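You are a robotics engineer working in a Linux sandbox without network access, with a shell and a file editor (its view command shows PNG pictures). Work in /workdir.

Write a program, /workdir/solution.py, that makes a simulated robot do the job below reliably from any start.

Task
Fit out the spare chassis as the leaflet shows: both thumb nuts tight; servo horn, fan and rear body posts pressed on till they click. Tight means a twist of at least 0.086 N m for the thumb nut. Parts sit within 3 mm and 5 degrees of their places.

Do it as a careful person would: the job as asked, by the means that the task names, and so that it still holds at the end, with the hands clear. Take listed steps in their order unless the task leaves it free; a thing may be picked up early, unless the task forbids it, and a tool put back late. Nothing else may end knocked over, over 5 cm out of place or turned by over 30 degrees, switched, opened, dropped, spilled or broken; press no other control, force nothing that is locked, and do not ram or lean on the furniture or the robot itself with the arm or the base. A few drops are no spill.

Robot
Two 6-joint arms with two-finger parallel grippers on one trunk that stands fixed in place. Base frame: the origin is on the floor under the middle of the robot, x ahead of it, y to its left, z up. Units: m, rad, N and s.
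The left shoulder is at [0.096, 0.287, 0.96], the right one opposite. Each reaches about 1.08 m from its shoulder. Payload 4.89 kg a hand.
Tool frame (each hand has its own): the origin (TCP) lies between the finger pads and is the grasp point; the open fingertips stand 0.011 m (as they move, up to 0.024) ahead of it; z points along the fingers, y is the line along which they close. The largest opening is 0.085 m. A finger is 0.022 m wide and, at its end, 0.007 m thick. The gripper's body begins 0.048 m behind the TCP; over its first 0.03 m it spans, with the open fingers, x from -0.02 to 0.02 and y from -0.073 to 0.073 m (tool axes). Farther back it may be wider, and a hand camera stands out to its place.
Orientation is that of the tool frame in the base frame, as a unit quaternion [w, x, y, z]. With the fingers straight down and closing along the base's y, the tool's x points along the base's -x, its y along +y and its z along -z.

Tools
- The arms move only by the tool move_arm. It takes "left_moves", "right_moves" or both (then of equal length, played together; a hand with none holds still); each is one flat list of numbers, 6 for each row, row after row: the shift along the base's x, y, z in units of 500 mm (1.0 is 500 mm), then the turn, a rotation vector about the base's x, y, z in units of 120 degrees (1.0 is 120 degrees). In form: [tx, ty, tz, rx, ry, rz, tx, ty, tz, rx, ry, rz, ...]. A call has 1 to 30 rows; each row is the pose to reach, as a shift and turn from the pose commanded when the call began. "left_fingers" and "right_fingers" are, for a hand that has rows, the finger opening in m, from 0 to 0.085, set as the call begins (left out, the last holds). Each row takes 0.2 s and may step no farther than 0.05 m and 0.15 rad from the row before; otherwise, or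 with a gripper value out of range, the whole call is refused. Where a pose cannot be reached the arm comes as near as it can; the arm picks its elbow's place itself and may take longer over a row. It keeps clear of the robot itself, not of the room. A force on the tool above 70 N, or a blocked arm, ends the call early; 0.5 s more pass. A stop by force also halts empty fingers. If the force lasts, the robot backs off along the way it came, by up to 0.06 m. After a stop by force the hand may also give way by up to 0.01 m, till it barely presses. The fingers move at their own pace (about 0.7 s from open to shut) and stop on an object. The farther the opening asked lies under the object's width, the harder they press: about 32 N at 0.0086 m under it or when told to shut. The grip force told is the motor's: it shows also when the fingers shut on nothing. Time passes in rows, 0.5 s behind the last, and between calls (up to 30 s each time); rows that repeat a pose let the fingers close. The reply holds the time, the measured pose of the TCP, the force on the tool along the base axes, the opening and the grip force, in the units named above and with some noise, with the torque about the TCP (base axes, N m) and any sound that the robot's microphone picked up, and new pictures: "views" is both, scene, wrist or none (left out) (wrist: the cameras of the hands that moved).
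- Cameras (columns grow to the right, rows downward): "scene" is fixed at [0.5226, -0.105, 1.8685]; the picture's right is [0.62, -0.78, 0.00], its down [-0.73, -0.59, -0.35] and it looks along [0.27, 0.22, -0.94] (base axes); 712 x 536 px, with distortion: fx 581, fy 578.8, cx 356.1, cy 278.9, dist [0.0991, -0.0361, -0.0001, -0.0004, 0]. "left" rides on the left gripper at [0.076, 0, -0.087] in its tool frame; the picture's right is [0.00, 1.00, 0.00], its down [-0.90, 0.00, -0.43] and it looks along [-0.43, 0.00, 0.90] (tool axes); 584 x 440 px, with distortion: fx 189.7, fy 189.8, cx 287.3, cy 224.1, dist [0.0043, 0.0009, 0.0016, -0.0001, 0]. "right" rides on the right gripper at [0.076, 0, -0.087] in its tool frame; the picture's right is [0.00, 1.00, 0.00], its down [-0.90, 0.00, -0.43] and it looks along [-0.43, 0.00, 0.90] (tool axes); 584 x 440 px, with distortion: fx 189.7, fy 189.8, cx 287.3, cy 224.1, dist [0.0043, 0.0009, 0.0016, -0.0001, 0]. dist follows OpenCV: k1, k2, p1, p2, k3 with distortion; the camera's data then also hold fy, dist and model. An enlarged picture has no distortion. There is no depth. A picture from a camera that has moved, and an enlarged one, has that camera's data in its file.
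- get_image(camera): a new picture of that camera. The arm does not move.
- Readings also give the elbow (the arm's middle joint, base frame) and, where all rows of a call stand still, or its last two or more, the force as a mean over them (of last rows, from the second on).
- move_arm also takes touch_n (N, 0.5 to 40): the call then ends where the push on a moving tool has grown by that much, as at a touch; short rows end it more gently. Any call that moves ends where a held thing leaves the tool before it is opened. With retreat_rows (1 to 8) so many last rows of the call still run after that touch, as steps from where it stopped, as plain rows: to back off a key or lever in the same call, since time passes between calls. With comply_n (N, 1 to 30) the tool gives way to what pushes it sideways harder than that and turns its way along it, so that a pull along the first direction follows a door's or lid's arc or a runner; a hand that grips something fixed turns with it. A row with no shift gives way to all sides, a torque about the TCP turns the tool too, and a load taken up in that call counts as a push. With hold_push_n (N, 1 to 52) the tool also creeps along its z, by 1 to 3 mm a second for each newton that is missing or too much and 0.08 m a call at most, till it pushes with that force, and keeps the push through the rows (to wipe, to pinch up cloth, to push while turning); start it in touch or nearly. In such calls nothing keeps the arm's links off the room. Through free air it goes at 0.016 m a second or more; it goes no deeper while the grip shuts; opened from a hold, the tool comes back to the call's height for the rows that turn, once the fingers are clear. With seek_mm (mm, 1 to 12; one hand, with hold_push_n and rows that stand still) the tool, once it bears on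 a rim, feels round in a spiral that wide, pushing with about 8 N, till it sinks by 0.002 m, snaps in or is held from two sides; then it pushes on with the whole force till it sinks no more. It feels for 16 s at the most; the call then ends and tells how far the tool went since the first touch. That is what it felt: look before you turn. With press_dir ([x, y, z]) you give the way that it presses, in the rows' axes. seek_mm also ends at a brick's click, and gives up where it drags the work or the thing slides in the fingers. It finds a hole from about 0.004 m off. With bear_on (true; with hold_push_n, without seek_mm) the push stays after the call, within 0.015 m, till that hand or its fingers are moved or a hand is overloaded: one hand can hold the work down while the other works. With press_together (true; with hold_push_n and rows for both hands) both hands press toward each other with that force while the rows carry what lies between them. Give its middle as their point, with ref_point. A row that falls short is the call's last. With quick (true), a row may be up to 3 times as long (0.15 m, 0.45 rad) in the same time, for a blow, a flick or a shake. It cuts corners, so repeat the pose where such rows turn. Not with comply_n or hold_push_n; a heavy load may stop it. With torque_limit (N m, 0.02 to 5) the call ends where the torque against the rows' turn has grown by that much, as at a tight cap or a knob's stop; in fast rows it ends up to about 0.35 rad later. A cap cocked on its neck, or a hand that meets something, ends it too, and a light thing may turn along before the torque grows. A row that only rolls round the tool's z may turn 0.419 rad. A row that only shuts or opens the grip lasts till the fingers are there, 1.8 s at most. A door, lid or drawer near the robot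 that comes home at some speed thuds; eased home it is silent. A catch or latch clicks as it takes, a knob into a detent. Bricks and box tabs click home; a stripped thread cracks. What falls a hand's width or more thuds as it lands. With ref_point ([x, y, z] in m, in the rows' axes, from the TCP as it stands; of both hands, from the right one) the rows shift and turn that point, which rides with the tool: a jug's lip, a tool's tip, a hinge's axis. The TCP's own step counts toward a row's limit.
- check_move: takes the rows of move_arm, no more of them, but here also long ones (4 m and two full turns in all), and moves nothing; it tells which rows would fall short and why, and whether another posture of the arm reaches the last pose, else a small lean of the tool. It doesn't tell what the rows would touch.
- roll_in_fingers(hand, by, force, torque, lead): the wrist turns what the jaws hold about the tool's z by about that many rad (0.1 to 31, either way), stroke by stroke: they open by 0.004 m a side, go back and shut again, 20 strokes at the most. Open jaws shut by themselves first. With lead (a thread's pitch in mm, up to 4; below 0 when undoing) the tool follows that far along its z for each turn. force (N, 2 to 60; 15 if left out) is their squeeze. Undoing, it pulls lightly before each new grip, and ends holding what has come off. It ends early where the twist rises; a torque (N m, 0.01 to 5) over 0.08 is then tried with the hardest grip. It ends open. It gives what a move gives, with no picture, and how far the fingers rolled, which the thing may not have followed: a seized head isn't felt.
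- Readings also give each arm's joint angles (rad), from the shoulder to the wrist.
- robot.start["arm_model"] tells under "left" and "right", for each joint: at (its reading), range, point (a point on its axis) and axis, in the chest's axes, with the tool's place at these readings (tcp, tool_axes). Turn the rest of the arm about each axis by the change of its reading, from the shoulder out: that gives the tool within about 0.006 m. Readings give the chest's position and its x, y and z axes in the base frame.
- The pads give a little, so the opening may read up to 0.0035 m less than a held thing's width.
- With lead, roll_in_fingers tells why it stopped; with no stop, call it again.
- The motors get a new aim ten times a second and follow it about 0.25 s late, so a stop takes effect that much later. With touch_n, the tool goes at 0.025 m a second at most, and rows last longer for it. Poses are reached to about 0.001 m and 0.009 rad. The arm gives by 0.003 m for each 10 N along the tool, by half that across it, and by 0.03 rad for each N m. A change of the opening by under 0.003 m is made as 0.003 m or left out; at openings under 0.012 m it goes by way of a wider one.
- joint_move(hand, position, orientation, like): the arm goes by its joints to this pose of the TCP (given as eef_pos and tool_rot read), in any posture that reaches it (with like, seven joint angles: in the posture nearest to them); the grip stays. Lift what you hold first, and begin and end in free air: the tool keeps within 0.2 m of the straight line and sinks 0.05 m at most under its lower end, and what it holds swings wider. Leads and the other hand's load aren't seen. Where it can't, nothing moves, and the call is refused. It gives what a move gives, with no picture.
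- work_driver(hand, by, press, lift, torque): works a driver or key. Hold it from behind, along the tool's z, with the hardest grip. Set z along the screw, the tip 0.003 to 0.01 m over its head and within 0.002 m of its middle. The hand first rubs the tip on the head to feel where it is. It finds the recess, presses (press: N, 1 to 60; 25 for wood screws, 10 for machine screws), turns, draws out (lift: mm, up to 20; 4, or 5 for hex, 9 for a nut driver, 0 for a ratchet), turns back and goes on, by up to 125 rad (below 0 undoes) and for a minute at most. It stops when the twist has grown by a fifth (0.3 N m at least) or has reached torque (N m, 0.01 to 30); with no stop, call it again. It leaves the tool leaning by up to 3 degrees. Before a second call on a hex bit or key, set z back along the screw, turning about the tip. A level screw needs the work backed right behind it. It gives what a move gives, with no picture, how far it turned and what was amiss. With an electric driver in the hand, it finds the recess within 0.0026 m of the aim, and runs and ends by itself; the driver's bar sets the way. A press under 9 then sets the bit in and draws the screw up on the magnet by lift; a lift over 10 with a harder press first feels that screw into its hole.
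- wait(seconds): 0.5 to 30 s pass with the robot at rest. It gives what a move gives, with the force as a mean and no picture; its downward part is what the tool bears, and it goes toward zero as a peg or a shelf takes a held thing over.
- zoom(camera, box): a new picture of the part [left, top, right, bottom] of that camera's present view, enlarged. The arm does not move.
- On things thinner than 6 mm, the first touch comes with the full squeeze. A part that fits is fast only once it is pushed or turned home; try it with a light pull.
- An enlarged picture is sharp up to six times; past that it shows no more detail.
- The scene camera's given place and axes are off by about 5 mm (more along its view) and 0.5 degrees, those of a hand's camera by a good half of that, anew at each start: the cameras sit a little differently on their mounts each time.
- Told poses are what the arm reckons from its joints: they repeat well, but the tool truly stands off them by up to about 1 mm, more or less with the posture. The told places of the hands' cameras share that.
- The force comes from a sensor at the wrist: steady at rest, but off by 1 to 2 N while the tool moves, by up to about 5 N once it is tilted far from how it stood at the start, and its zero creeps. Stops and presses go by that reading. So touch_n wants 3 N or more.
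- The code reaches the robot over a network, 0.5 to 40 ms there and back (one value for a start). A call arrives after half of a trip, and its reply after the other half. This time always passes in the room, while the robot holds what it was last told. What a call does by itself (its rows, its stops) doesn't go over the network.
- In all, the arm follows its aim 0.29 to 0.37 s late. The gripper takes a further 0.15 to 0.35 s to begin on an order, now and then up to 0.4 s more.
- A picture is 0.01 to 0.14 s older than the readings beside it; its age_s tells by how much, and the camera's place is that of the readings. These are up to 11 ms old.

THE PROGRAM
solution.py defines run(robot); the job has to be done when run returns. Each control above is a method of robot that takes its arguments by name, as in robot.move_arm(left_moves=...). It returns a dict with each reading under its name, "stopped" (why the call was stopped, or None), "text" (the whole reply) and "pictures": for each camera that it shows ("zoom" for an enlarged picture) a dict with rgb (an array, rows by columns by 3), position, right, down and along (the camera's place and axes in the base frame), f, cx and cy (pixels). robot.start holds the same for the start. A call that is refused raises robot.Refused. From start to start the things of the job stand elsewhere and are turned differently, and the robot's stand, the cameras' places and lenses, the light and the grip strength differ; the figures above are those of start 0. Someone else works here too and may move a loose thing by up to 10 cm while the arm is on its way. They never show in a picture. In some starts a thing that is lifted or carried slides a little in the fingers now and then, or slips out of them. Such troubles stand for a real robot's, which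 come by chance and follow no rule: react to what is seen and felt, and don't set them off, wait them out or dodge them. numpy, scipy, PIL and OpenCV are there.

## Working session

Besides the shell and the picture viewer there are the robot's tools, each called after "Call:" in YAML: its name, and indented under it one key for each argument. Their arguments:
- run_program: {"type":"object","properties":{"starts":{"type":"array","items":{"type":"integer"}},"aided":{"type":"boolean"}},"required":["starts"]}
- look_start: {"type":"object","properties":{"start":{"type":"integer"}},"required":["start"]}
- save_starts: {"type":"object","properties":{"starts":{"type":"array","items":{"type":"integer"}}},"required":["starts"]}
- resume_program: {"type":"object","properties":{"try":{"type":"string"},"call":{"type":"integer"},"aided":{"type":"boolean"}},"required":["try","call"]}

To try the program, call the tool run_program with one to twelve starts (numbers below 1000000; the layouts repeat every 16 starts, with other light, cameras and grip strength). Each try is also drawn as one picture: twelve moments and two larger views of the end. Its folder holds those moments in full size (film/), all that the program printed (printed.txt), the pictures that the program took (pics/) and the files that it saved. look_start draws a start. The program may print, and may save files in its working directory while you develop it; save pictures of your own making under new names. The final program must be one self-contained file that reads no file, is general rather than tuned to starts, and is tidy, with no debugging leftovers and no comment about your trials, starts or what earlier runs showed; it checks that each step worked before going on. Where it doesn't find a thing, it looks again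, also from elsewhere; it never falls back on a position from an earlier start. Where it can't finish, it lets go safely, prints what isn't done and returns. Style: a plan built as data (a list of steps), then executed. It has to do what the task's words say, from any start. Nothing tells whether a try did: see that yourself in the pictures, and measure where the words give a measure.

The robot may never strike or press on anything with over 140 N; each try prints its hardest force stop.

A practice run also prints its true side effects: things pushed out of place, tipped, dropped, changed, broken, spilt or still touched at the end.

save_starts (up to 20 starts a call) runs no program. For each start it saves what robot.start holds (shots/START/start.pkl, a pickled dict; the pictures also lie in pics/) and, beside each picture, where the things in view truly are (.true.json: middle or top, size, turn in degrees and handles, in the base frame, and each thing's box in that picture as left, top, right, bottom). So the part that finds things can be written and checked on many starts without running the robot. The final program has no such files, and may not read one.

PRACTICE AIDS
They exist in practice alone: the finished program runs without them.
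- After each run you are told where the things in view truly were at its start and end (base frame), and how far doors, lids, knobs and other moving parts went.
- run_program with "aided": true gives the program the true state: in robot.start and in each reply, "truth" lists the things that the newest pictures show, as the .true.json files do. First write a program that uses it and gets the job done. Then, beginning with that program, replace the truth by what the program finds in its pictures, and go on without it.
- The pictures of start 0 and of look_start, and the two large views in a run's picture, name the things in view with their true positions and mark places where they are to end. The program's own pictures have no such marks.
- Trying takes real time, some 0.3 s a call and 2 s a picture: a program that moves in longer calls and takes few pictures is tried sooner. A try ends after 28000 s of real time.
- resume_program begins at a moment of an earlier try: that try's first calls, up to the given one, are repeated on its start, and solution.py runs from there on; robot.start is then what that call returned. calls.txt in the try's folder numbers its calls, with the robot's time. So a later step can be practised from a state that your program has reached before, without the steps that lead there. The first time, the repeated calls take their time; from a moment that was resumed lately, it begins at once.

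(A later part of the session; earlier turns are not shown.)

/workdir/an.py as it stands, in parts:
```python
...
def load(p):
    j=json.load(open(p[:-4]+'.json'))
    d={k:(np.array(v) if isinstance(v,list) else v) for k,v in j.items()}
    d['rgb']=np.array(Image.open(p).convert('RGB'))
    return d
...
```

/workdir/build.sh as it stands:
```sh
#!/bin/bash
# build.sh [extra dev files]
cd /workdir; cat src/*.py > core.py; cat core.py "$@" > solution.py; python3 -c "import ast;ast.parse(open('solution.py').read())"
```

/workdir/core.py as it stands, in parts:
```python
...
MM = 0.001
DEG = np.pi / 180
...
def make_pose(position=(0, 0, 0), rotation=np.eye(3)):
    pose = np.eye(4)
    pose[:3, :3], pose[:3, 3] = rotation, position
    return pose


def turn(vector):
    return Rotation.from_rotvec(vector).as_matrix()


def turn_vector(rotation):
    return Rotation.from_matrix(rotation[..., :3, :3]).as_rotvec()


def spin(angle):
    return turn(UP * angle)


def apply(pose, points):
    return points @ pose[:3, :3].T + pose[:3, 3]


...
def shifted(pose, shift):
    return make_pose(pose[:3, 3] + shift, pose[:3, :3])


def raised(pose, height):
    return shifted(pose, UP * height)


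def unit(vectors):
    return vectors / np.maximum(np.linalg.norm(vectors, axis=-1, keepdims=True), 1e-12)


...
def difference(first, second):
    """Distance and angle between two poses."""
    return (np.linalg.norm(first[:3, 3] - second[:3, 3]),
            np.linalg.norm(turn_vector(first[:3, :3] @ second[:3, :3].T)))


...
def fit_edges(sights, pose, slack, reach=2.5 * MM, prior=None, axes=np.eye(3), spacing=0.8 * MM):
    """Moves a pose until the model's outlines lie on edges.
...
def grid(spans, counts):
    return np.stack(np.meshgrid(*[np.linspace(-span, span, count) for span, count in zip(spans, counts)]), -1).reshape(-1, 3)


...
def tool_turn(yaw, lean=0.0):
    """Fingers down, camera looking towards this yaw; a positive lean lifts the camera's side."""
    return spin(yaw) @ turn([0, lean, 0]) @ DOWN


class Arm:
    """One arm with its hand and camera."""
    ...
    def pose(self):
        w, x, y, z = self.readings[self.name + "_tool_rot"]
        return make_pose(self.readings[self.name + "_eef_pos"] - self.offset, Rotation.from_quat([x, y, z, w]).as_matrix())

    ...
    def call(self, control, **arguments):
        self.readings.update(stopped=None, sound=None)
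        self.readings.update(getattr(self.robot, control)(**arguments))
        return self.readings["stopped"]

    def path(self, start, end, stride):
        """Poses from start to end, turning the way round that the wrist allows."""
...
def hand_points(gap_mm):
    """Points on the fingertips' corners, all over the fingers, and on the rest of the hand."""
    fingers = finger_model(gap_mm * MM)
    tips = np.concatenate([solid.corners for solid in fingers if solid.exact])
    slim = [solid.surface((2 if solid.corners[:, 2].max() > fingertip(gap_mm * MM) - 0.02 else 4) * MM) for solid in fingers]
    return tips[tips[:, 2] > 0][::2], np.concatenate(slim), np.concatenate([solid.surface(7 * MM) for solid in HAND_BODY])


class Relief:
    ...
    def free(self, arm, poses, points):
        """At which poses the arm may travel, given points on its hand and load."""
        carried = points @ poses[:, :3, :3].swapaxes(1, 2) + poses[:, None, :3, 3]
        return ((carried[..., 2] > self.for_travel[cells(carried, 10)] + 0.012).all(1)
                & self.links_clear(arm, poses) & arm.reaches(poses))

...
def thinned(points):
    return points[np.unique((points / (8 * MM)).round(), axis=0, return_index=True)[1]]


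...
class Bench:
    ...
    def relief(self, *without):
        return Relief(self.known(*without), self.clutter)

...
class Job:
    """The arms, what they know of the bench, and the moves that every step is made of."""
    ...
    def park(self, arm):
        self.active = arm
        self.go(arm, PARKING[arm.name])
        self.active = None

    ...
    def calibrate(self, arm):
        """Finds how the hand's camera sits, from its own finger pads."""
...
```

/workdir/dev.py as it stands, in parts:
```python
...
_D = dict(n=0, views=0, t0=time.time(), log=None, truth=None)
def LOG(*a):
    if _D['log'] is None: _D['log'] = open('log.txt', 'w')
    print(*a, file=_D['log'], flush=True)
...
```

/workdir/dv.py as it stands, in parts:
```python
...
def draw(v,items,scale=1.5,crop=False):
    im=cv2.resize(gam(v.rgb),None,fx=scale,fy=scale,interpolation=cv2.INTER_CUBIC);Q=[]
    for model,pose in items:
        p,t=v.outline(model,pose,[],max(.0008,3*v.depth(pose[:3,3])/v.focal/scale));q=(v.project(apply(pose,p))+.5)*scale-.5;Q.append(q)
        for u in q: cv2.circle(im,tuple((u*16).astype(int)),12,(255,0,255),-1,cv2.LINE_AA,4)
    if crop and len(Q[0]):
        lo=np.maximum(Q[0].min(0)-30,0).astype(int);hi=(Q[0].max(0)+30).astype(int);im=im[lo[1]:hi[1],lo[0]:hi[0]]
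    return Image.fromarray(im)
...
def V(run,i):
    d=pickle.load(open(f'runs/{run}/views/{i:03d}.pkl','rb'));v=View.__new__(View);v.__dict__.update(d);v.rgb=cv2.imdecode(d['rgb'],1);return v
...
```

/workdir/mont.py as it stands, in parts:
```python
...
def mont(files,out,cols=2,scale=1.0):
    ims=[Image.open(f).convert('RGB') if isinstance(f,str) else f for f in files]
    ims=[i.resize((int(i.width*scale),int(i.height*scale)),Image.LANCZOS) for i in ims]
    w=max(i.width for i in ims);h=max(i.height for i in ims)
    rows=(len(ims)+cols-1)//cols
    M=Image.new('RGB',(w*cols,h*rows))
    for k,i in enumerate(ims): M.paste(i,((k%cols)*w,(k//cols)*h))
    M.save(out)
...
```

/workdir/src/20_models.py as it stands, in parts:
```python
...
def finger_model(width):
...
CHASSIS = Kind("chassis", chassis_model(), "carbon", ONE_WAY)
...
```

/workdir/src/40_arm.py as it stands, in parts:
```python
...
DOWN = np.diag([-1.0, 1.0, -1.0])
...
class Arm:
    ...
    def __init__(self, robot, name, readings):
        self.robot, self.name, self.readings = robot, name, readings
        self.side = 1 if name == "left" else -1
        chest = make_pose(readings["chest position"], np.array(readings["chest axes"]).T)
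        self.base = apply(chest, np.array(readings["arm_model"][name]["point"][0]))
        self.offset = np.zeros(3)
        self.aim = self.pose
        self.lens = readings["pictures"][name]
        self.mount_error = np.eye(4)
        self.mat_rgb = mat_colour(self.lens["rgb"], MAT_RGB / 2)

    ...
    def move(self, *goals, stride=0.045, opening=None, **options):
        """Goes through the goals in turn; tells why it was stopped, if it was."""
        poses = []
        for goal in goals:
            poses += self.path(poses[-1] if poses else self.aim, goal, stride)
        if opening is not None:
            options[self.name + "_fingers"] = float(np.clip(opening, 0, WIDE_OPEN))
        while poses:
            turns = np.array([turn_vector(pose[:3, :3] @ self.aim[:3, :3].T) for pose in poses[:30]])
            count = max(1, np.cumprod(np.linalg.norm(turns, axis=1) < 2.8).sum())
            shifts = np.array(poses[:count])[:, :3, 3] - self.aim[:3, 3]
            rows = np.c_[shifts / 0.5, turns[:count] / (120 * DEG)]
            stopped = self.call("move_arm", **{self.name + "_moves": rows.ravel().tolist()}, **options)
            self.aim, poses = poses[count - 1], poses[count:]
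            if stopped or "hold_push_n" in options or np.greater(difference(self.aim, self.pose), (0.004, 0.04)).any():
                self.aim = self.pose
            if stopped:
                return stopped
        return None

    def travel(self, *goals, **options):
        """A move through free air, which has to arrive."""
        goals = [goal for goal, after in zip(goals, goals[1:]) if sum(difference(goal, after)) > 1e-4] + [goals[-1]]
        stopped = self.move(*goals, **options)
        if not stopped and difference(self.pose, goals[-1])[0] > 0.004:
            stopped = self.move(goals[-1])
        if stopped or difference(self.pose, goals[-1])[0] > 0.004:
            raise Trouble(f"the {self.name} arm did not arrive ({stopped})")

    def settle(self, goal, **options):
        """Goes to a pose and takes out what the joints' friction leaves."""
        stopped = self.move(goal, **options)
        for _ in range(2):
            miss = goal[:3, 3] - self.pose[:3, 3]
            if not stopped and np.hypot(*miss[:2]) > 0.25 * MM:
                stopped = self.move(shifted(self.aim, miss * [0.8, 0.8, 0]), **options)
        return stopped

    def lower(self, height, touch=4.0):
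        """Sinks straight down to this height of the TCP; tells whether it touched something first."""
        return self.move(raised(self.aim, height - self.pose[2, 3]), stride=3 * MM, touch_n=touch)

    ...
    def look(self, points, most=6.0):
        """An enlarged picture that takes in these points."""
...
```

View /workdir/v/a.png

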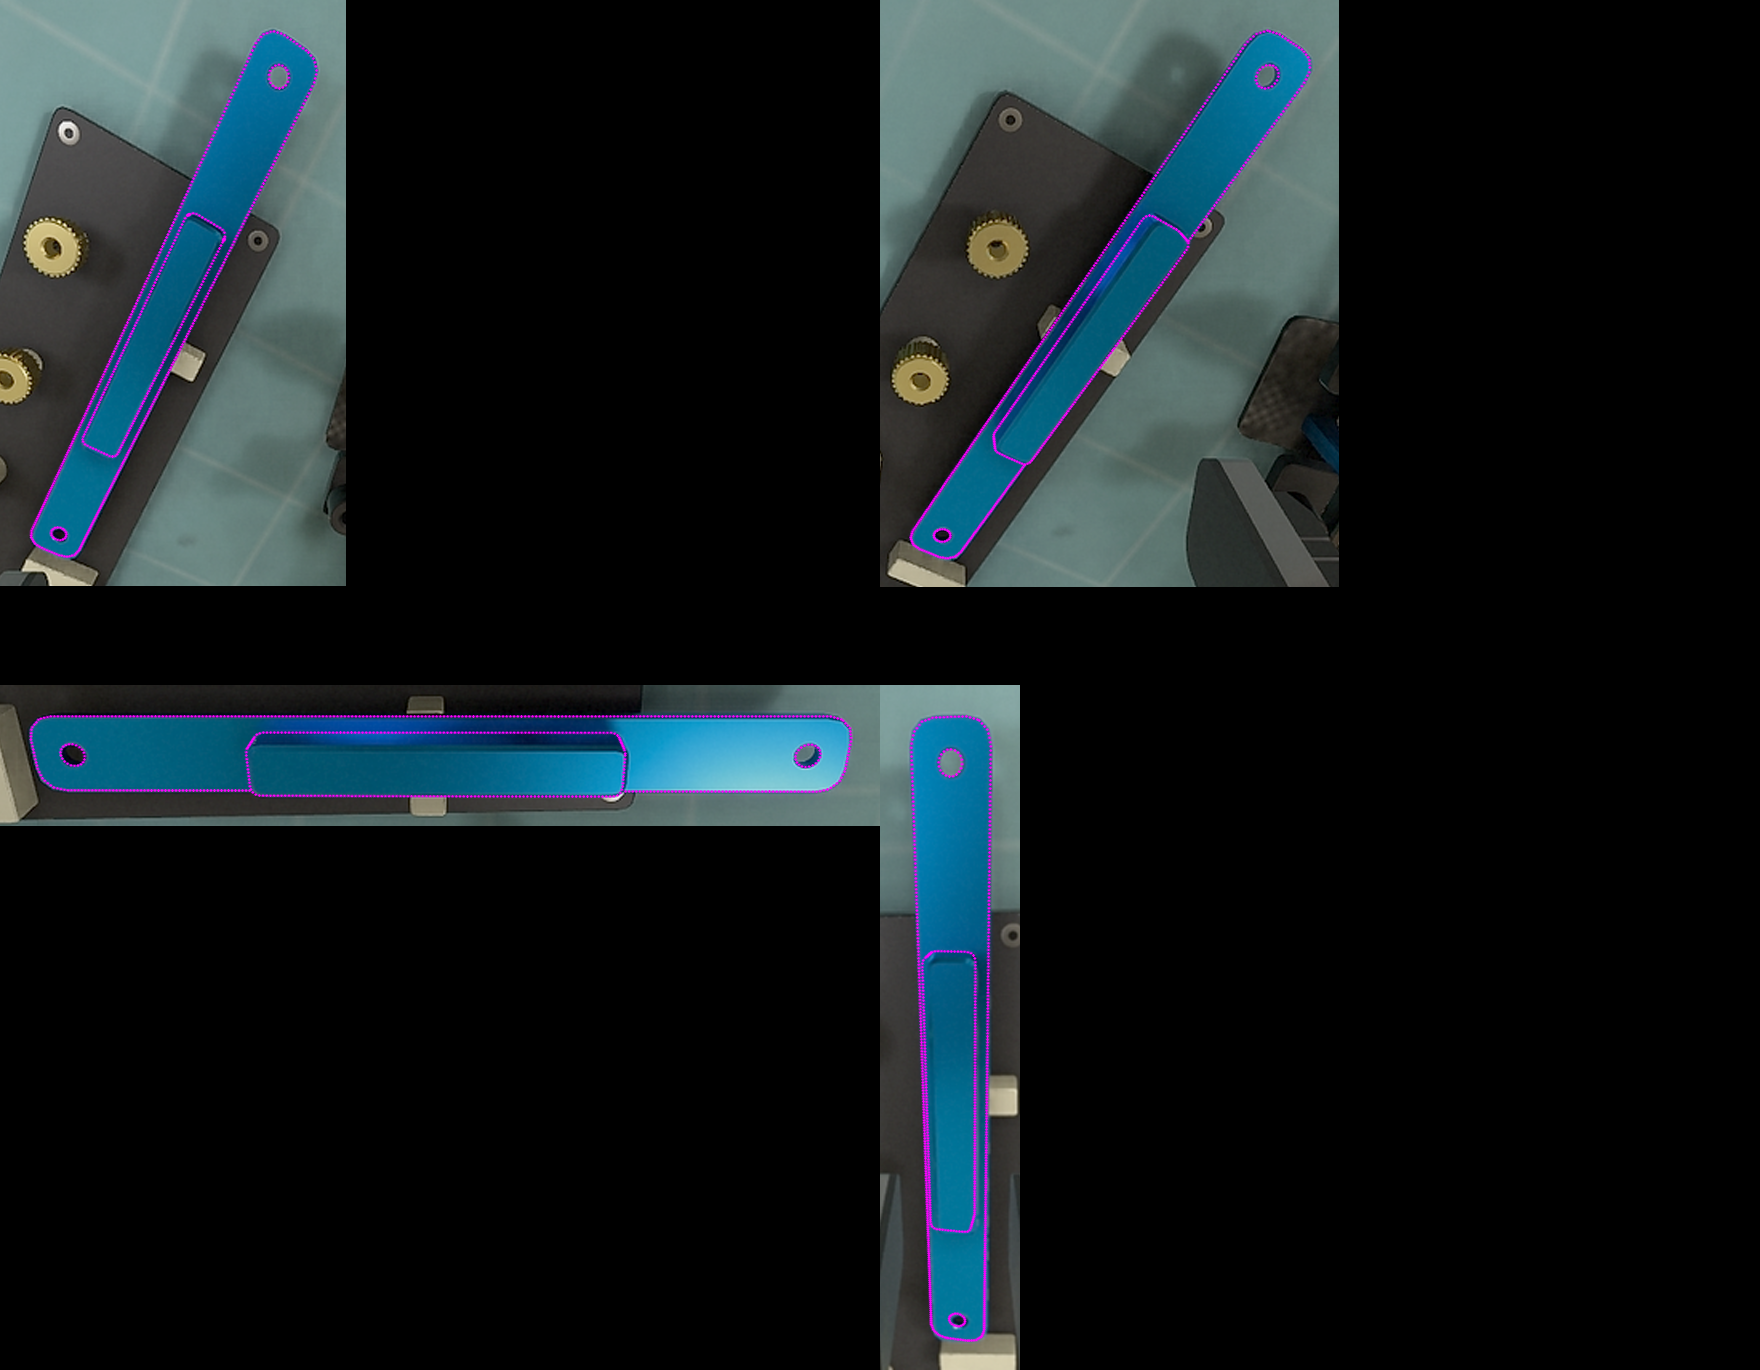

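Call:
resume_program:
  try: "013_start0"
  call: 256
  aided: true

```text
start 0: the program ran to its end; ended at 468 s after 36 calls; force stops 0; side effects: none; picture: runs/015_start0/film.png
truly, at the start (base frame, m): spare chassis middle [0.712, 0.206, 0.776], turned -76.0 degrees; saddle pack middle [0.904, -0.254, 0.751], turned 92.0 degrees; saddle pack middle [0.834, -0.181, 0.751], turned 89.0 degrees; battery strap middle [0.767, -0.035, 0.762], turned -1.0 degrees; steering servo middle [0.819, 0.563, 0.76], turned -142.0 degrees; radio receiver middle [0.899, 0.199, 0.748], turned -107.0 degrees; speed control middle [0.984, 0.419, 0.75], turned 82.0 degrees; foam bumper middle [1.033, 0.528, 0.751], turned -138.0 degrees; bumper plate middle [0.711, 0.556, 0.746], turned -98.0 degrees; thumb nut middle [0.754, -0.07, 0.76], turned -90.0 degrees; body post middle [0.842, -0.07, 0.779], turned -90.0 degrees; thumb nut middle [0.798, -0.07, 0.76], turned -90.0 degrees; body post middle [0.886, -0.07, 0.779], turned -90.0 degrees; servo horn middle [0.745, 0.46, 0.761], turned -90.0 degrees; cooling fan middle [0.896, -0.137, 0.746], turned 62.0 degrees
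truly, at the end (base frame, m): spare chassis middle [0.712, 0.206, 0.776], turned -76.0 degrees; saddle pack middle [0.662, 0.214, 0.754], turned -76.0 degrees; saddle pack middle [0.68, 0.143, 0.754], turned 104.0 degrees; battery strap middle [0.671, 0.179, 0.772], turned -75.0 degrees; steering servo middle [0.744, 0.265, 0.763], turned -76.0 degrees; radio receiver middle [0.756, 0.215, 0.751], turned 104.0 degrees; speed control middle [0.768, 0.169, 0.753], turned -76.0 degrees; foam bumper middle [1.033, 0.528, 0.751], turned -138.0 degrees; bumper plate middle [0.711, 0.556, 0.746], turned -98.0 degrees; thumb nut middle [0.754, -0.07, 0.76], turned -90.0 degrees; body post middle [0.842, -0.07, 0.779], turned -90.0 degrees; thumb nut middle [0.798, -0.07, 0.76], turned -90.0 degrees; body post middle [0.886, -0.07, 0.779], turned -90.0 degrees; servo horn middle [0.733, 0.272, 0.785], turned -75.0 degrees; cooling fan middle [0.768, 0.169, 0.767], turned 104.0 degrees; leaflet middle [1.113, 0.166, 0.873], turned -88.0 degrees
.py", line 1534, in fit
    raise Trouble(f"there is no way to take the {step.name}")
<run_path>.Trouble: there is no way to take the front thumb nut

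real 84 cpu 10 robot 468 calls 292
```

```bash
cd /workdir && cat > lg.sh <<'E'
#!/bin/bash
# lg.sh run [from-pattern] : compact log
awk -v p="${2:-.}" 'f||$0~p{f=1;print}' runs/$1/log.txt | grep -v "^> \(find\|inspect\|let_go\|park\)\|^= inspect\|^  File\|^    \|Traceback" | sed -e 's/  */ /g' | cut -c1-${W:-170}
E
chmod +x lg.sh; ./lg.sh 015_start0 | head -70
```

```text
STATE 7 call 256
> fit battery strap
 #257 417s move 15 finge=0.085 -> [776.9 13.2 863.5] L0 F[ 0.4 -0.1 -0.7] Mz0.00 w84.8 g0 
 view 47 zoom 2.0
 #260 421s move 3 finge=0.085 -> [774.1 -76. 863.8] L0 F[ 0.1 -0.7 -0.6] Mz0.01 w84.8 g0 
 view 48 zoom 2.5
= locate battery strap [771. -34.5 755. ] T0.0 y-1.9 0.012 -> 0.97 [767.6 -34.7 756.3] T0.0 y-0.9 
= route battery strap battery strap -> left c0.8 lean 0/0 w12/24/20 True 
> pick battery strap left c0.8 lean 0/0 w12/24/20
 #263 428s move 13 -> [ 550.1 -499.1 1102.7] L0 F[ 0.2 -0.7 -0.9] Mz-0.01 w84.8 g0 
 #264 434s move 18 finge=0.024 -> [767.8 -34.7 834.3] L0 F[0. 0.2 0.6] Mz-0.02 w24.0 g0 
 view 49 zoom 2.1
 fit pick battery strap share 0.68 d[-0.49 -0.06 -0.09] r[-0.06 0.09 -0.53] -> [767.1 -34.8 756.3] T0.1 y-1.5
 #267 437s move 1 -> [766.9 -35.1 814.6] L0 F[0.3 0.2 0.4] Mz-0.01 w24.0 g0 
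 #268 438s move 1 -> [767.3 -33.8 814.4] L0 F[0. 0.4 0.4] Mz0.01 w24.0 g0 
 #269 439s move 1 -> [766.8 -35.4 814.6] L0 F[-0.1 0.2 0.5] Mz0.02 w24.0 g0 
 #270 441s move 8 touch=4 -> [767. -35.3 784.7] L0 F[0.2 0.4 0.6] Mz0.00 w24.0 g0 
 #271 443s move 4 finge=0.003 -> [767. -35.3 784.6] L0 F[0.2 0.4 0.9] Mz-0.01 w12.0 g23 
 #272 444s move 4 -> [766.8 -35.1 800.1] L0 F[0.5 0.6 0. ] Mz-0.03 w12.0 g22 
> line_up battery strap left c0.8 lean 0/0 w12/24/20 battery strap
 #273 448s move 16 -> [670.7 179.1 828.5] L0 F[ 0.3 0.5 -0.1] Mz-0.01 w12.0 g23 
 view 50 zoom 1.7
 fit fit_held battery strap share 0.77 d[ 0.91 -0.18 1.21] r[ 0.4 -1.38 0.44] -> [670.4 179.7 798.7] T1.3 y-76.7
 fit fit_chassis chassis share 0.71 d[-0.29 -0.09 -1.4 ] r[-0. -0.05 0.09] -> [716.1 190. 737.7] T0.2 y-75.8
 #276 450s move 1 -> [670.7 177.3 814.5] L2 F[0. 0.6 0.6] Mz-0.01 w12.0 g23 
 #277 451s move 1 -> [672.3 177.2 814.5] L2 F[0.1 0.4 0.3] Mz-0.01 w12.0 g23 
 #278 452s move 1 -> [670.6 177.3 814.4] L2 F[0. 0.3 0.4] Mz-0.01 w12.0 g22 
 view 51 zoom 1.7
 fit fit_held battery strap share 0.78 d[ 0.14 0.06 -0.13] r[ 0.47 -0.61 -0.04] -> [670.4 178.8 784.8] T0.9 y-76.1
 fit fit_chassis chassis share 0.70 d[ 0.08 0.1 -0.35] r[-0.07 -0.16 -0.15] -> [716.2 190.1 737.4] T0.4 y-76.0
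 #281 454s move 1 -> [670.4 176.9 813.1] L3 F[0.3 0.6 0.2] Mz0.01 w12.0 g24 
 #282 455s move 1 -> [670.6 176.9 813.3] L3 F[0. 0.9 0.3] Mz0.01 w12.0 g23 
 #283 456s move 1 -> [672.1 176.7 812.9] L3 F[-0.3 0.6 0.1] Mz-0.01 w12.0 g23 
= line_up battery strap left c0.8 lean 0/0 w12/24/20 battery strap -> [0. 0. 0.] T0.0 y0.0 
> rest left battery strap battery strap
 #284 457s move 7 touch=4.0 -> [671.9 176.7 806. ] L3 F[-0.5 0.7 0.4] Mz-0.08 w12.0 g23 TOUCH 
 #285 459s move 4 finge=0.02 -> [672. 176.9 806.2] L3 F[0.1 0.9 0.2] Mz-0.03 w20.0 g0 
 #286 460s move 3 -> [672.1 176.9 836.6] L3 F[0.2 0. 0.2] Mz-0.01 w20.0 g0 
STATE 8 call 286
> fit front thumb nut
 #287 464s move 7 finge=0.085 -> [818.2 -31.9 859.9] L0 F[0.2 0. 0.4] Mz-0.02 w85.2 g0 
 view 52 zoom 6.0
 #290 467s move 4 finge=0.085 -> [ 786.7 -115.1 860.1] L0 F[0.2 0.5 0.4] Mz0.00 w85.2 g0 
 view 53 zoom 6.0
= locate thumb nut [798.9 -70.7 755. ] T0.0 y-20.8 0.012 -> 0.943 [797.9 -70.2 754.2] T0.0 y9.1 
= route thumb nut front thumb nut -> None False 
! fit there is no way to take the front thumb nut
<run_path>.Trouble: there is no way to take the front thumb nut
```

```bash
cd /workdir && cat > ex2.py <<'E'
import pickle
def run(robot):
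    R=dict(robot.start);rng=np.random.default_rng(1);L=[]
    a=Arm(robot,'left',R)
    def mv(tag,poses,**o):
        rows=[np.r_[(p[:3,3]-a.aim[:3,3])/.5,turn_vector(p[:3,:3]@a.aim[:3,:3].T)/(120*DEG)] for p in poses]
        a.call('move_arm',left_moves=np.ravel(rows).tolist(),**o);a.aim=poses[-1];rec(tag)
    def rec(tag): L.append((tag,R['t'],(a.pose-a.aim)[:3,3]*1000,turn_vector(a.pose[:3,:3]@a.aim[:3,:3].T)/DEG,R['left_joint angles']))
    def go(tag,p,stride=.045,**o): mv(tag,a.path(a.aim,p,stride),**o)
    def wait(s): a.call('wait',seconds=s);rec('wait')
    for i in range(12):
        P=make_pose((rng.uniform(.66,.8),rng.uniform(.05,.35),.9),tool_turn(rng.uniform(-1.3,1.3)))
        go('far',raised(P,.04));go('down',P,.02)
        m=i%4
        if m==0:
            for s in(.5,.5,1,2,4): wait(s)
        for k in range(2):
            P=shifted(P,np.r_[rng.normal(0,.0008,2),0])
            if m in(0,1): go('small',raised(P,0));wait(.5);wait(1)
            if m==2: mv('hold',[P]*5)
            if m==3: mv('dither',[shifted(P,np.array([np.cos(j*2.1),np.sin(j*2.1),0])*.002*.7**j) for j in range(8)]+[P])
            go('slow',raised(P,-.008),.002,touch_n=4);go('slow',raised(P,-.016),.002,touch_n=4);wait(.5)
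            go('up',P,.01)
    pickle.dump(L,open('log.pkl','wb'))
E
./build.sh ex2.py
```

```text
(no output)
```

Call:
run_program:
  starts: [0]
  aided: true

```text
start 0: the program ran to its end; ended at 261 s after 183 calls; force stops 0; side effects: none; picture: runs/016_start0/film.png
truly, at the start (base frame, m): spare chassis middle [0.712, 0.206, 0.776], turned -76.0 degrees; saddle pack middle [0.904, -0.254, 0.751], turned 92.0 degrees; saddle pack middle [0.834, -0.181, 0.751], turned 89.0 degrees; battery strap middle [0.767, -0.035, 0.762], turned -1.0 degrees; steering servo middle [0.819, 0.563, 0.76], turned -142.0 degrees; radio receiver middle [0.899, 0.199, 0.748], turned -107.0 degrees; speed control middle [0.984, 0.419, 0.75], turned 82.0 degrees; foam bumper middle [1.033, 0.528, 0.751], turned -138.0 degrees; bumper plate middle [0.711, 0.556, 0.746], turned -98.0 degrees; thumb nut middle [0.754, -0.07, 0.76], turned -90.0 degrees; body post middle [0.842, -0.07, 0.779], turned -90.0 degrees; thumb nut middle [0.798, -0.07, 0.76], turned -90.0 degrees; body post middle [0.886, -0.07, 0.779], turned -90.0 degrees; servo horn middle [0.745, 0.46, 0.761], turned -90.0 degrees; cooling fan middle [0.896, -0.137, 0.746], turned 62.0 degrees
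truly, at the end (base frame, m): spare chassis middle [0.712, 0.206, 0.776], turned -76.0 degrees; saddle pack middle [0.904, -0.254, 0.751], turned 92.0 degrees; saddle pack middle [0.834, -0.181, 0.751], turned 89.0 degrees; battery strap middle [0.767, -0.035, 0.762], turned -1.0 degrees; steering servo middle [0.819, 0.563, 0.76], turned -142.0 degrees; radio receiver middle [0.899, 0.199, 0.748], turned -107.0 degrees; speed control middle [0.984, 0.419, 0.75], turned 82.0 degrees; foam bumper middle [1.033, 0.528, 0.751], turned -138.0 degrees; bumper plate middle [0.711, 0.556, 0.746], turned -98.0 degrees; thumb nut middle [0.754, -0.07, 0.76], turned -90.0 degrees; body post middle [0.842, -0.07, 0.779], turned -90.0 degrees; thumb nut middle [0.798, -0.07, 0.76], turned -90.0 degrees; body post middle [0.886, -0.07, 0.779], turned -90.0 degrees; servo horn middle [0.745, 0.46, 0.761], turned -90.0 degrees; cooling fan middle [0.896, -0.137, 0.746], turned 62.0 degrees; leaflet middle [1.113, 0.166, 0.873], turned -88.0 degrees
```

```bash
cd /workdir && python3 - <<'E'
import pickle,numpy as np
L=pickle.load(open('runs/016_start0/log.pkl','rb'));o=''
for t,T,d,r,j in L:
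    if t=='far': o+='\n'
    o+=' %s(%.1f,%.1f)'%(t[:2],d[0],d[1])
print(o)
for tag in('far','down','small','hold','dither','slow','up'):
    D=np.array([np.r_[d,r] for t,T,d,r,j in L if t==tag]);print(tag,D.mean(0).round(2),D.std(0).round(2))
E
```

```text
 fa(-0.1,-0.1) do(0.2,0.1) wa(0.1,0.1) wa(0.1,0.1) wa(0.0,0.1) wa(0.1,0.1) wa(0.1,0.1) sm(0.2,0.0) wa(0.3,0.0) wa(0.3,0.0) sl(0.2,0.0) sl(0.5,0.0) wa(0.5,0.0) up(0.2,-0.1) sm(0.4,-0.5) wa(0.4,-0.5) wa(0.4,-0.5) sl(0.5,-0.4) sl(0.4,-0.3) wa(0.3,-0.3) up(0.2,-0.0)
 fa(0.1,-0.5) do(0.1,-0.2) sm(0.1,-0.5) wa(0.1,-0.5) wa(0.1,-0.5) sl(-0.5,-0.2) sl(-0.5,-0.0) wa(-0.6,-0.1) up(-0.4,-0.2) sm(0.1,-0.1) wa(0.1,-0.1) wa(0.1,-0.1) sl(0.6,0.1) sl(0.1,-0.2) wa(0.1,-0.2) up(0.3,0.0)
 fa(-0.3,-0.4) do(0.2,-0.1) ho(-0.4,-0.2) sl(0.1,-0.1) sl(-0.2,-0.1) wa(-0.2,-0.1) up(-0.4,-0.0) ho(-0.2,-0.0) sl(0.3,-0.3) sl(0.2,0.2) wa(0.2,0.2) up(-0.1,-0.0)
 fa(0.0,-0.3) do(0.5,-0.3) di(0.0,0.3) sl(0.0,0.1) sl(0.3,0.4) wa(0.2,0.4) up(-0.1,0.1) di(-0.4,-0.2) sl(-0.5,-0.2) sl(0.1,0.2) wa(0.1,0.2) up(-0.0,0.1)
 fa(-0.2,0.5) do(0.1,0.3) wa(0.2,0.3) wa(0.2,0.3) wa(0.2,0.3) wa(0.2,0.3) wa(0.2,0.3) sm(-0.3,-0.4) wa(-0.3,-0.4) wa(-0.3,-0.4) sl(-0.2,-0.1) sl(0.1,-0.3) wa(0.0,-0.3) up(-0.4,-0.2) sm(0.2,-0.2) wa(0.2,-0.2) wa(0.2,-0.2) sl(0.0,-0.2) sl(0.3,-0.4) wa(0.2,-0.4) up(0.1,-0.3)
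 fa(-0.7,-0.3) do(-0.0,-0.2) sm(-0.1,-0.0) wa(-0.1,-0.0) wa(-0.1,-0.0) sl(0.2,-0.5) sl(-0.2,-0.4) wa(-0.2,-0.5) up(-0.3,-0.5) sm(-0.3,0.5) wa(-0.3,0.5) wa(-0.4,0.5) sl(0.1,0.2) sl(0.0,0.3) wa(0.1,0.3) up(-0.1,0.5)
 fa(-0.2,0.5) do(-0.1,0.4) ho(-0.0,0.4) sl(-0.1,0.2) sl(0.3,0.2) wa(0.2,0.2) up(-0.1,0.2) ho(-0.1,0.5) sl(-0.1,0.4) sl(0.2,0.5) wa(0.1,0.5) up(-0.3,0.4)
 fa(-0.5,0.0) do(-0.4,0.0) di(-0.3,-0.2) sl(0.1,-0.2) sl(0.2,-0.2) wa(0.2,-0.2) up(0.1,-0.2) di(-0.3,0.2) sl(0.1,-0.1) sl(-0.2,-0.3) wa(-0.1,-0.3) up(-0.2,-0.3)
 fa(0.1,0.3) do(-0.0,0.1) wa(-0.0,0.2) wa(-0.0,0.2) wa(-0.0,0.2) wa(-0.0,0.2) wa(-0.0,0.2) sm(0.1,-0.2) wa(0.1,-0.2) wa(0.1,-0.2) sl(0.2,-0.0) sl(0.2,-0.2) wa(0.2,-0.2) up(-0.0,-0.1) sm(-0.1,-0.5) wa(-0.2,-0.5) wa(-0.1,-0.5) sl(-0.8,0.3) sl(-0.2,-0.4) wa(-0.2,-0.3) up(-0.4,-0.4)
 fa(-0.4,-0.5) do(-0.7,-0.5) sm(-0.2,-0.5) wa(-0.2,-0.5) wa(-0.2,-0.5) sl(-0.5,0.4) sl(-0.4,0.4) wa(-0.4,0.3) up(-0.2,0.3) sm(0.4,0.1) wa(0.3,-0.0) wa(0.3,-0.0) sl(0.2,0.3) sl(-0.0,-0.0) wa(-0.0,-0.0) up(-0.1,-0.0)
 fa(-0.3,0.2) do(0.0,0.1) ho(-0.1,0.4) sl(0.1,0.4) sl(-0.2,0.3) wa(-0.1,0.3) up(0.2,0.4) ho(-0.1,-0.3) sl(-0.2,-0.3) sl(-0.5,-0.5) wa(-0.5,-0.5) up(-0.2,-0.1)
 fa(-0.2,0.4) do(-0.1,0.1) di(-0.4,-0.3) sl(-0.2,-0.2) sl(-0.3,-0.2) wa(-0.3,-0.2) up(-0.2,-0.3) di(-0.6,0.1) sl(-0.4,-0.4) sl(-0.3,-0.2) wa(-0.3,-0.2) up(-0.1,-0.5)
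far [-0.22 -0.01 -0.08  0.07  0.02  0.06] [0.24 0.36 0.26 0.15 0.13 0.12]
down [-0.02 -0.01 -0.04  0.06  0.03  0.01] [0.3  0.23 0.34 0.09 0.11 0.13]
small [ 0.04 -0.19 -0.12  0.03 -0.03  0.01] [0.23 0.29 0.23 0.11 0.06 0.16]
hold [-0.16  0.13 -0.08  0.07  0.02  0.05] [0.13 0.32 0.27 0.02 0.09 0.04]
dither [-0.33 -0.01  0.    0.02  0.08 -0.  ] [0.18 0.22 0.17 0.04 0.13 0.12]
slow [-0.02 -0.04  0.03  0.04  0.02  0.02] [0.31 0.28 0.3  0.08 0.1  0.13]
up [-0.11 -0.05 -0.11  0.03  0.01  0.01] [0.2  0.26 0.25 0.08 0.11 0.13]
```

```bash
cd /workdir && python3 - <<'E'
p='src/40_arm.py';s=open(p).read()
a=s.index('            self.aim, poses = poses[count - 1], poses[count:]');b=s.index('    def travel(')
s=s[:a]+'''            self.follow_aim(poses[:count], stopped, "hold_push_n" in options)
            poses = poses[count:]
            if stopped:
                return stopped
        return None

    def follow_aim(self, rows, stopped, pushed):
        """Keeps track of the commanded pose, which the joints' friction scatters the readings round."""
        span = rows[-1][:3, 3] - self.aim[:3, 3]
        self.aim = rows[-1]
        if stopped:
            self.aim = shifted(self.aim, unit(span) * (unit(span) @ (self.pose - self.aim)[:3, 3]))
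        if pushed or np.greater(difference(self.aim, self.pose), (0.002, 0.02)).any():
            self.lose_aim()
        elif not stopped and np.linalg.norm(span) > 0.012:
            self.trust = min(self.trust + 1, 6)
            error = turn_vector(self.pose[:3, :3] @ self.aim[:3, :3].T)
            self.aim = make_pose(self.aim[:3, 3] + (self.pose - self.aim)[:3, 3] / self.trust,
                                 turn(error / self.trust) @ self.aim[:3, :3])

    def lose_aim(self):
        self.aim, self.trust = self.pose, 0

'''+s[b:]
a=s.index('    def settle(');b=s.index('    def lower(')
s=s[:a]+s[b:]
s=s.replace('''        self.aim = self.pose
        self.lens''','''        self.aim, self.trust = self.pose, 0
        self.lens''')
open(p,'w').write(s)
E
cat > o.py <<'E'
def run(robot):
    job=_D['job']=Job(robot);a=job.arms['left']
    t=[t for t in robot.start['truth'] if 'chassis' in t['name']][0];R=spin(t['yaw']*DEG)
    C=job.bench.chassis.pose=make_pose(np.r_[t['centre'][:2],.739]+R@[.016,0,0],R)
    job.park(job.arms['right'])
    job.go(a,make_pose((.816,.3,1.05),DOWN));job.calibrate(a)
    for yaw,lean in((-85,0),(5,0),(95,0),(-130,-20),(-40,-25),(50,-25),(140,-10)):
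        for p in((-165,0,40),(-75,45,10),(30,45,10),(-81,-46,30),(81,-46,30),(150,0,40)):
            P=apply(C,np.array(p)*MM);Q=tool_turn(yaw*DEG,lean*DEG)
            for d in(.06,.08,.1,.12):
                H=make_pose(P-Q@(0.01,0,d),Q)
                if job.bench.relief().free(a,H[None],thinned(np.concatenate(hand_points(85)[1:])))[0]:
                    try: job.go(a,H,.085);a.look(P+grid((.055,.055,0),(2,2,1)))
                    except Trouble as e: LOG(e)
                    break
E
./build.sh dev.py o.py
```

```text
(no output)
```

Call:
run_program:
  starts: [0]
  aided: true

```text
start 0: the program ran to its end; ended at 172 s after 135 calls; force stops 0; side effects: none; picture: runs/017_start0/film.png
truly, at the start (base frame, m): spare chassis middle [0.712, 0.206, 0.776], turned -76.0 degrees; saddle pack middle [0.904, -0.254, 0.751], turned 92.0 degrees; saddle pack middle [0.834, -0.181, 0.751], turned 89.0 degrees; battery strap middle [0.767, -0.035, 0.762], turned -1.0 degrees; steering servo middle [0.819, 0.563, 0.76], turned -142.0 degrees; radio receiver middle [0.899, 0.199, 0.748], turned -107.0 degrees; speed control middle [0.984, 0.419, 0.75], turned 82.0 degrees; foam bumper middle [1.033, 0.528, 0.751], turned -138.0 degrees; bumper plate middle [0.711, 0.556, 0.746], turned -98.0 degrees; thumb nut middle [0.754, -0.07, 0.76], turned -90.0 degrees; body post middle [0.842, -0.07, 0.779], turned -90.0 degrees; thumb nut middle [0.798, -0.07, 0.76], turned -90.0 degrees; body post middle [0.886, -0.07, 0.779], turned -90.0 degrees; servo horn middle [0.745, 0.46, 0.761], turned -90.0 degrees; cooling fan middle [0.896, -0.137, 0.746], turned 62.0 degrees
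truly, at the end (base frame, m): spare chassis middle [0.712, 0.206, 0.776], turned -76.0 degrees; saddle pack middle [0.904, -0.254, 0.751], turned 92.0 degrees; saddle pack middle [0.834, -0.181, 0.751], turned 89.0 degrees; battery strap middle [0.767, -0.035, 0.762], turned -1.0 degrees; steering servo middle [0.819, 0.563, 0.76], turned -142.0 degrees; radio receiver middle [0.899, 0.199, 0.748], turned -107.0 degrees; speed control middle [0.984, 0.419, 0.75], turned 82.0 degrees; foam bumper middle [1.033, 0.528, 0.751], turned -138.0 degrees; bumper plate middle [0.711, 0.556, 0.746], turned -98.0 degrees; thumb nut middle [0.754, -0.07, 0.76], turned -90.0 degrees; body post middle [0.842, -0.07, 0.779], turned -90.0 degrees; thumb nut middle [0.798, -0.07, 0.76], turned -90.0 degrees; body post middle [0.886, -0.07, 0.779], turned -90.0 degrees; servo horn middle [0.745, 0.46, 0.761], turned -90.0 degrees; cooling fan middle [0.896, -0.137, 0.746], turned 62.0 degrees; leaflet middle [1.113, 0.166, 0.873], turned -88.0 degrees
```

```bash
cd /workdir && ls runs/017_start0/views | wc -l; cat > f2.py <<'E'
from fd import *
r='017_start0';W=[V(r,i) for i in range(2,len(glob.glob(f'runs/{r}/views/*')))]
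C=W[0].things[0][1];P=[]
for v in W:
    p,s=fit_edges([(v,CHASSIS.model,[(finger_model(v.width),v.hand)])],C,(3,3,2,.2,.2,2),3*MM);P.append(p)
    print(v.index,(p[:3,3]*1000).round(1),'%.2f'%s,end=' |')
I=[draw(W[i],[(CHASSIS.model,P[i])],1.3) for i in(6,7,9,10,11,21)]
mont(I,'v/a.png',2)
E
python3 f2.py
```

```text
44
2 [715.6 189.1 739.7] 0.78 |3 [715.6 189.7 740.1] 0.74 |4 [715.4 191.4 740.2] 0.66 |5 [715.4 189.5 739.3] 0.81 |6 [715.6 189.5 739.1] 0.84 |7 [715.4 189.7 739.4] 0.80 |8 [716.2 189.6 739. ] 0.70 |9 [716.  189.9 739.7] 0.85 |10 [716.3 190.  739.3] 0.73 |11 [716.4 190.3 739.2] 0.67 |12 [716.2 189.9 739.1] 0.70 |13 [715.8 189.9 738.8] 0.73 |14 [715.6 190.3 739.9] 0.68 |15 [715.5 190.6 739.2] 0.73 |16 [715.3 191.  738.8] 0.70 |17 [715.6 190.7 738.9] 0.78 |18 [715.7 190.7 739. ] 0.80 |19 [715.5 190.8 739.1] 0.82 |20 [715.  189.3 739.5] 0.81 |21 [715.1 189.6 739.7] 0.78 |22 [715.6 190.2 738.7] 0.59 |23 [714.7 189.2 738.5] 0.71 |24 [715.4 189.8 739.3] 0.83 |25 [715.3 189.8 739. ] 0.73 |26 [715.4 189.4 740.3] 0.81 |27 [715.8 189.6 739.3] 0.74 |28 [715.7 189.6 739.5] 0.67 |29 [715.8 189.8 739.9] 0.74 |30 [715.9 189.8 738.9] 0.68 |31 [715.8 189.7 739.4] 0.80 |32 [715.5 190.  739.8] 0.78 |33 [715.5 190.1 739.7] 0.72 |34 [716.  190.2 739.2] 0.76 |35 [715.8 190.1 739.6] 0.78 |36 [716.1 190.5 738.7] 0.84 |37 [716.1 190.8 738.7] 0.83 |38 [715.2 190.2 739.9] 0.74 |39 [715.5 190.  739.6] 0.71 |40 [714.7 190.5 739.6] 0.73 |41 [714.7 190.2 739.6] 0.74 |42 [715.1 190.5 739.3] 0.89 |43 [715.1 190.7 738.6] 0.84 |
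```

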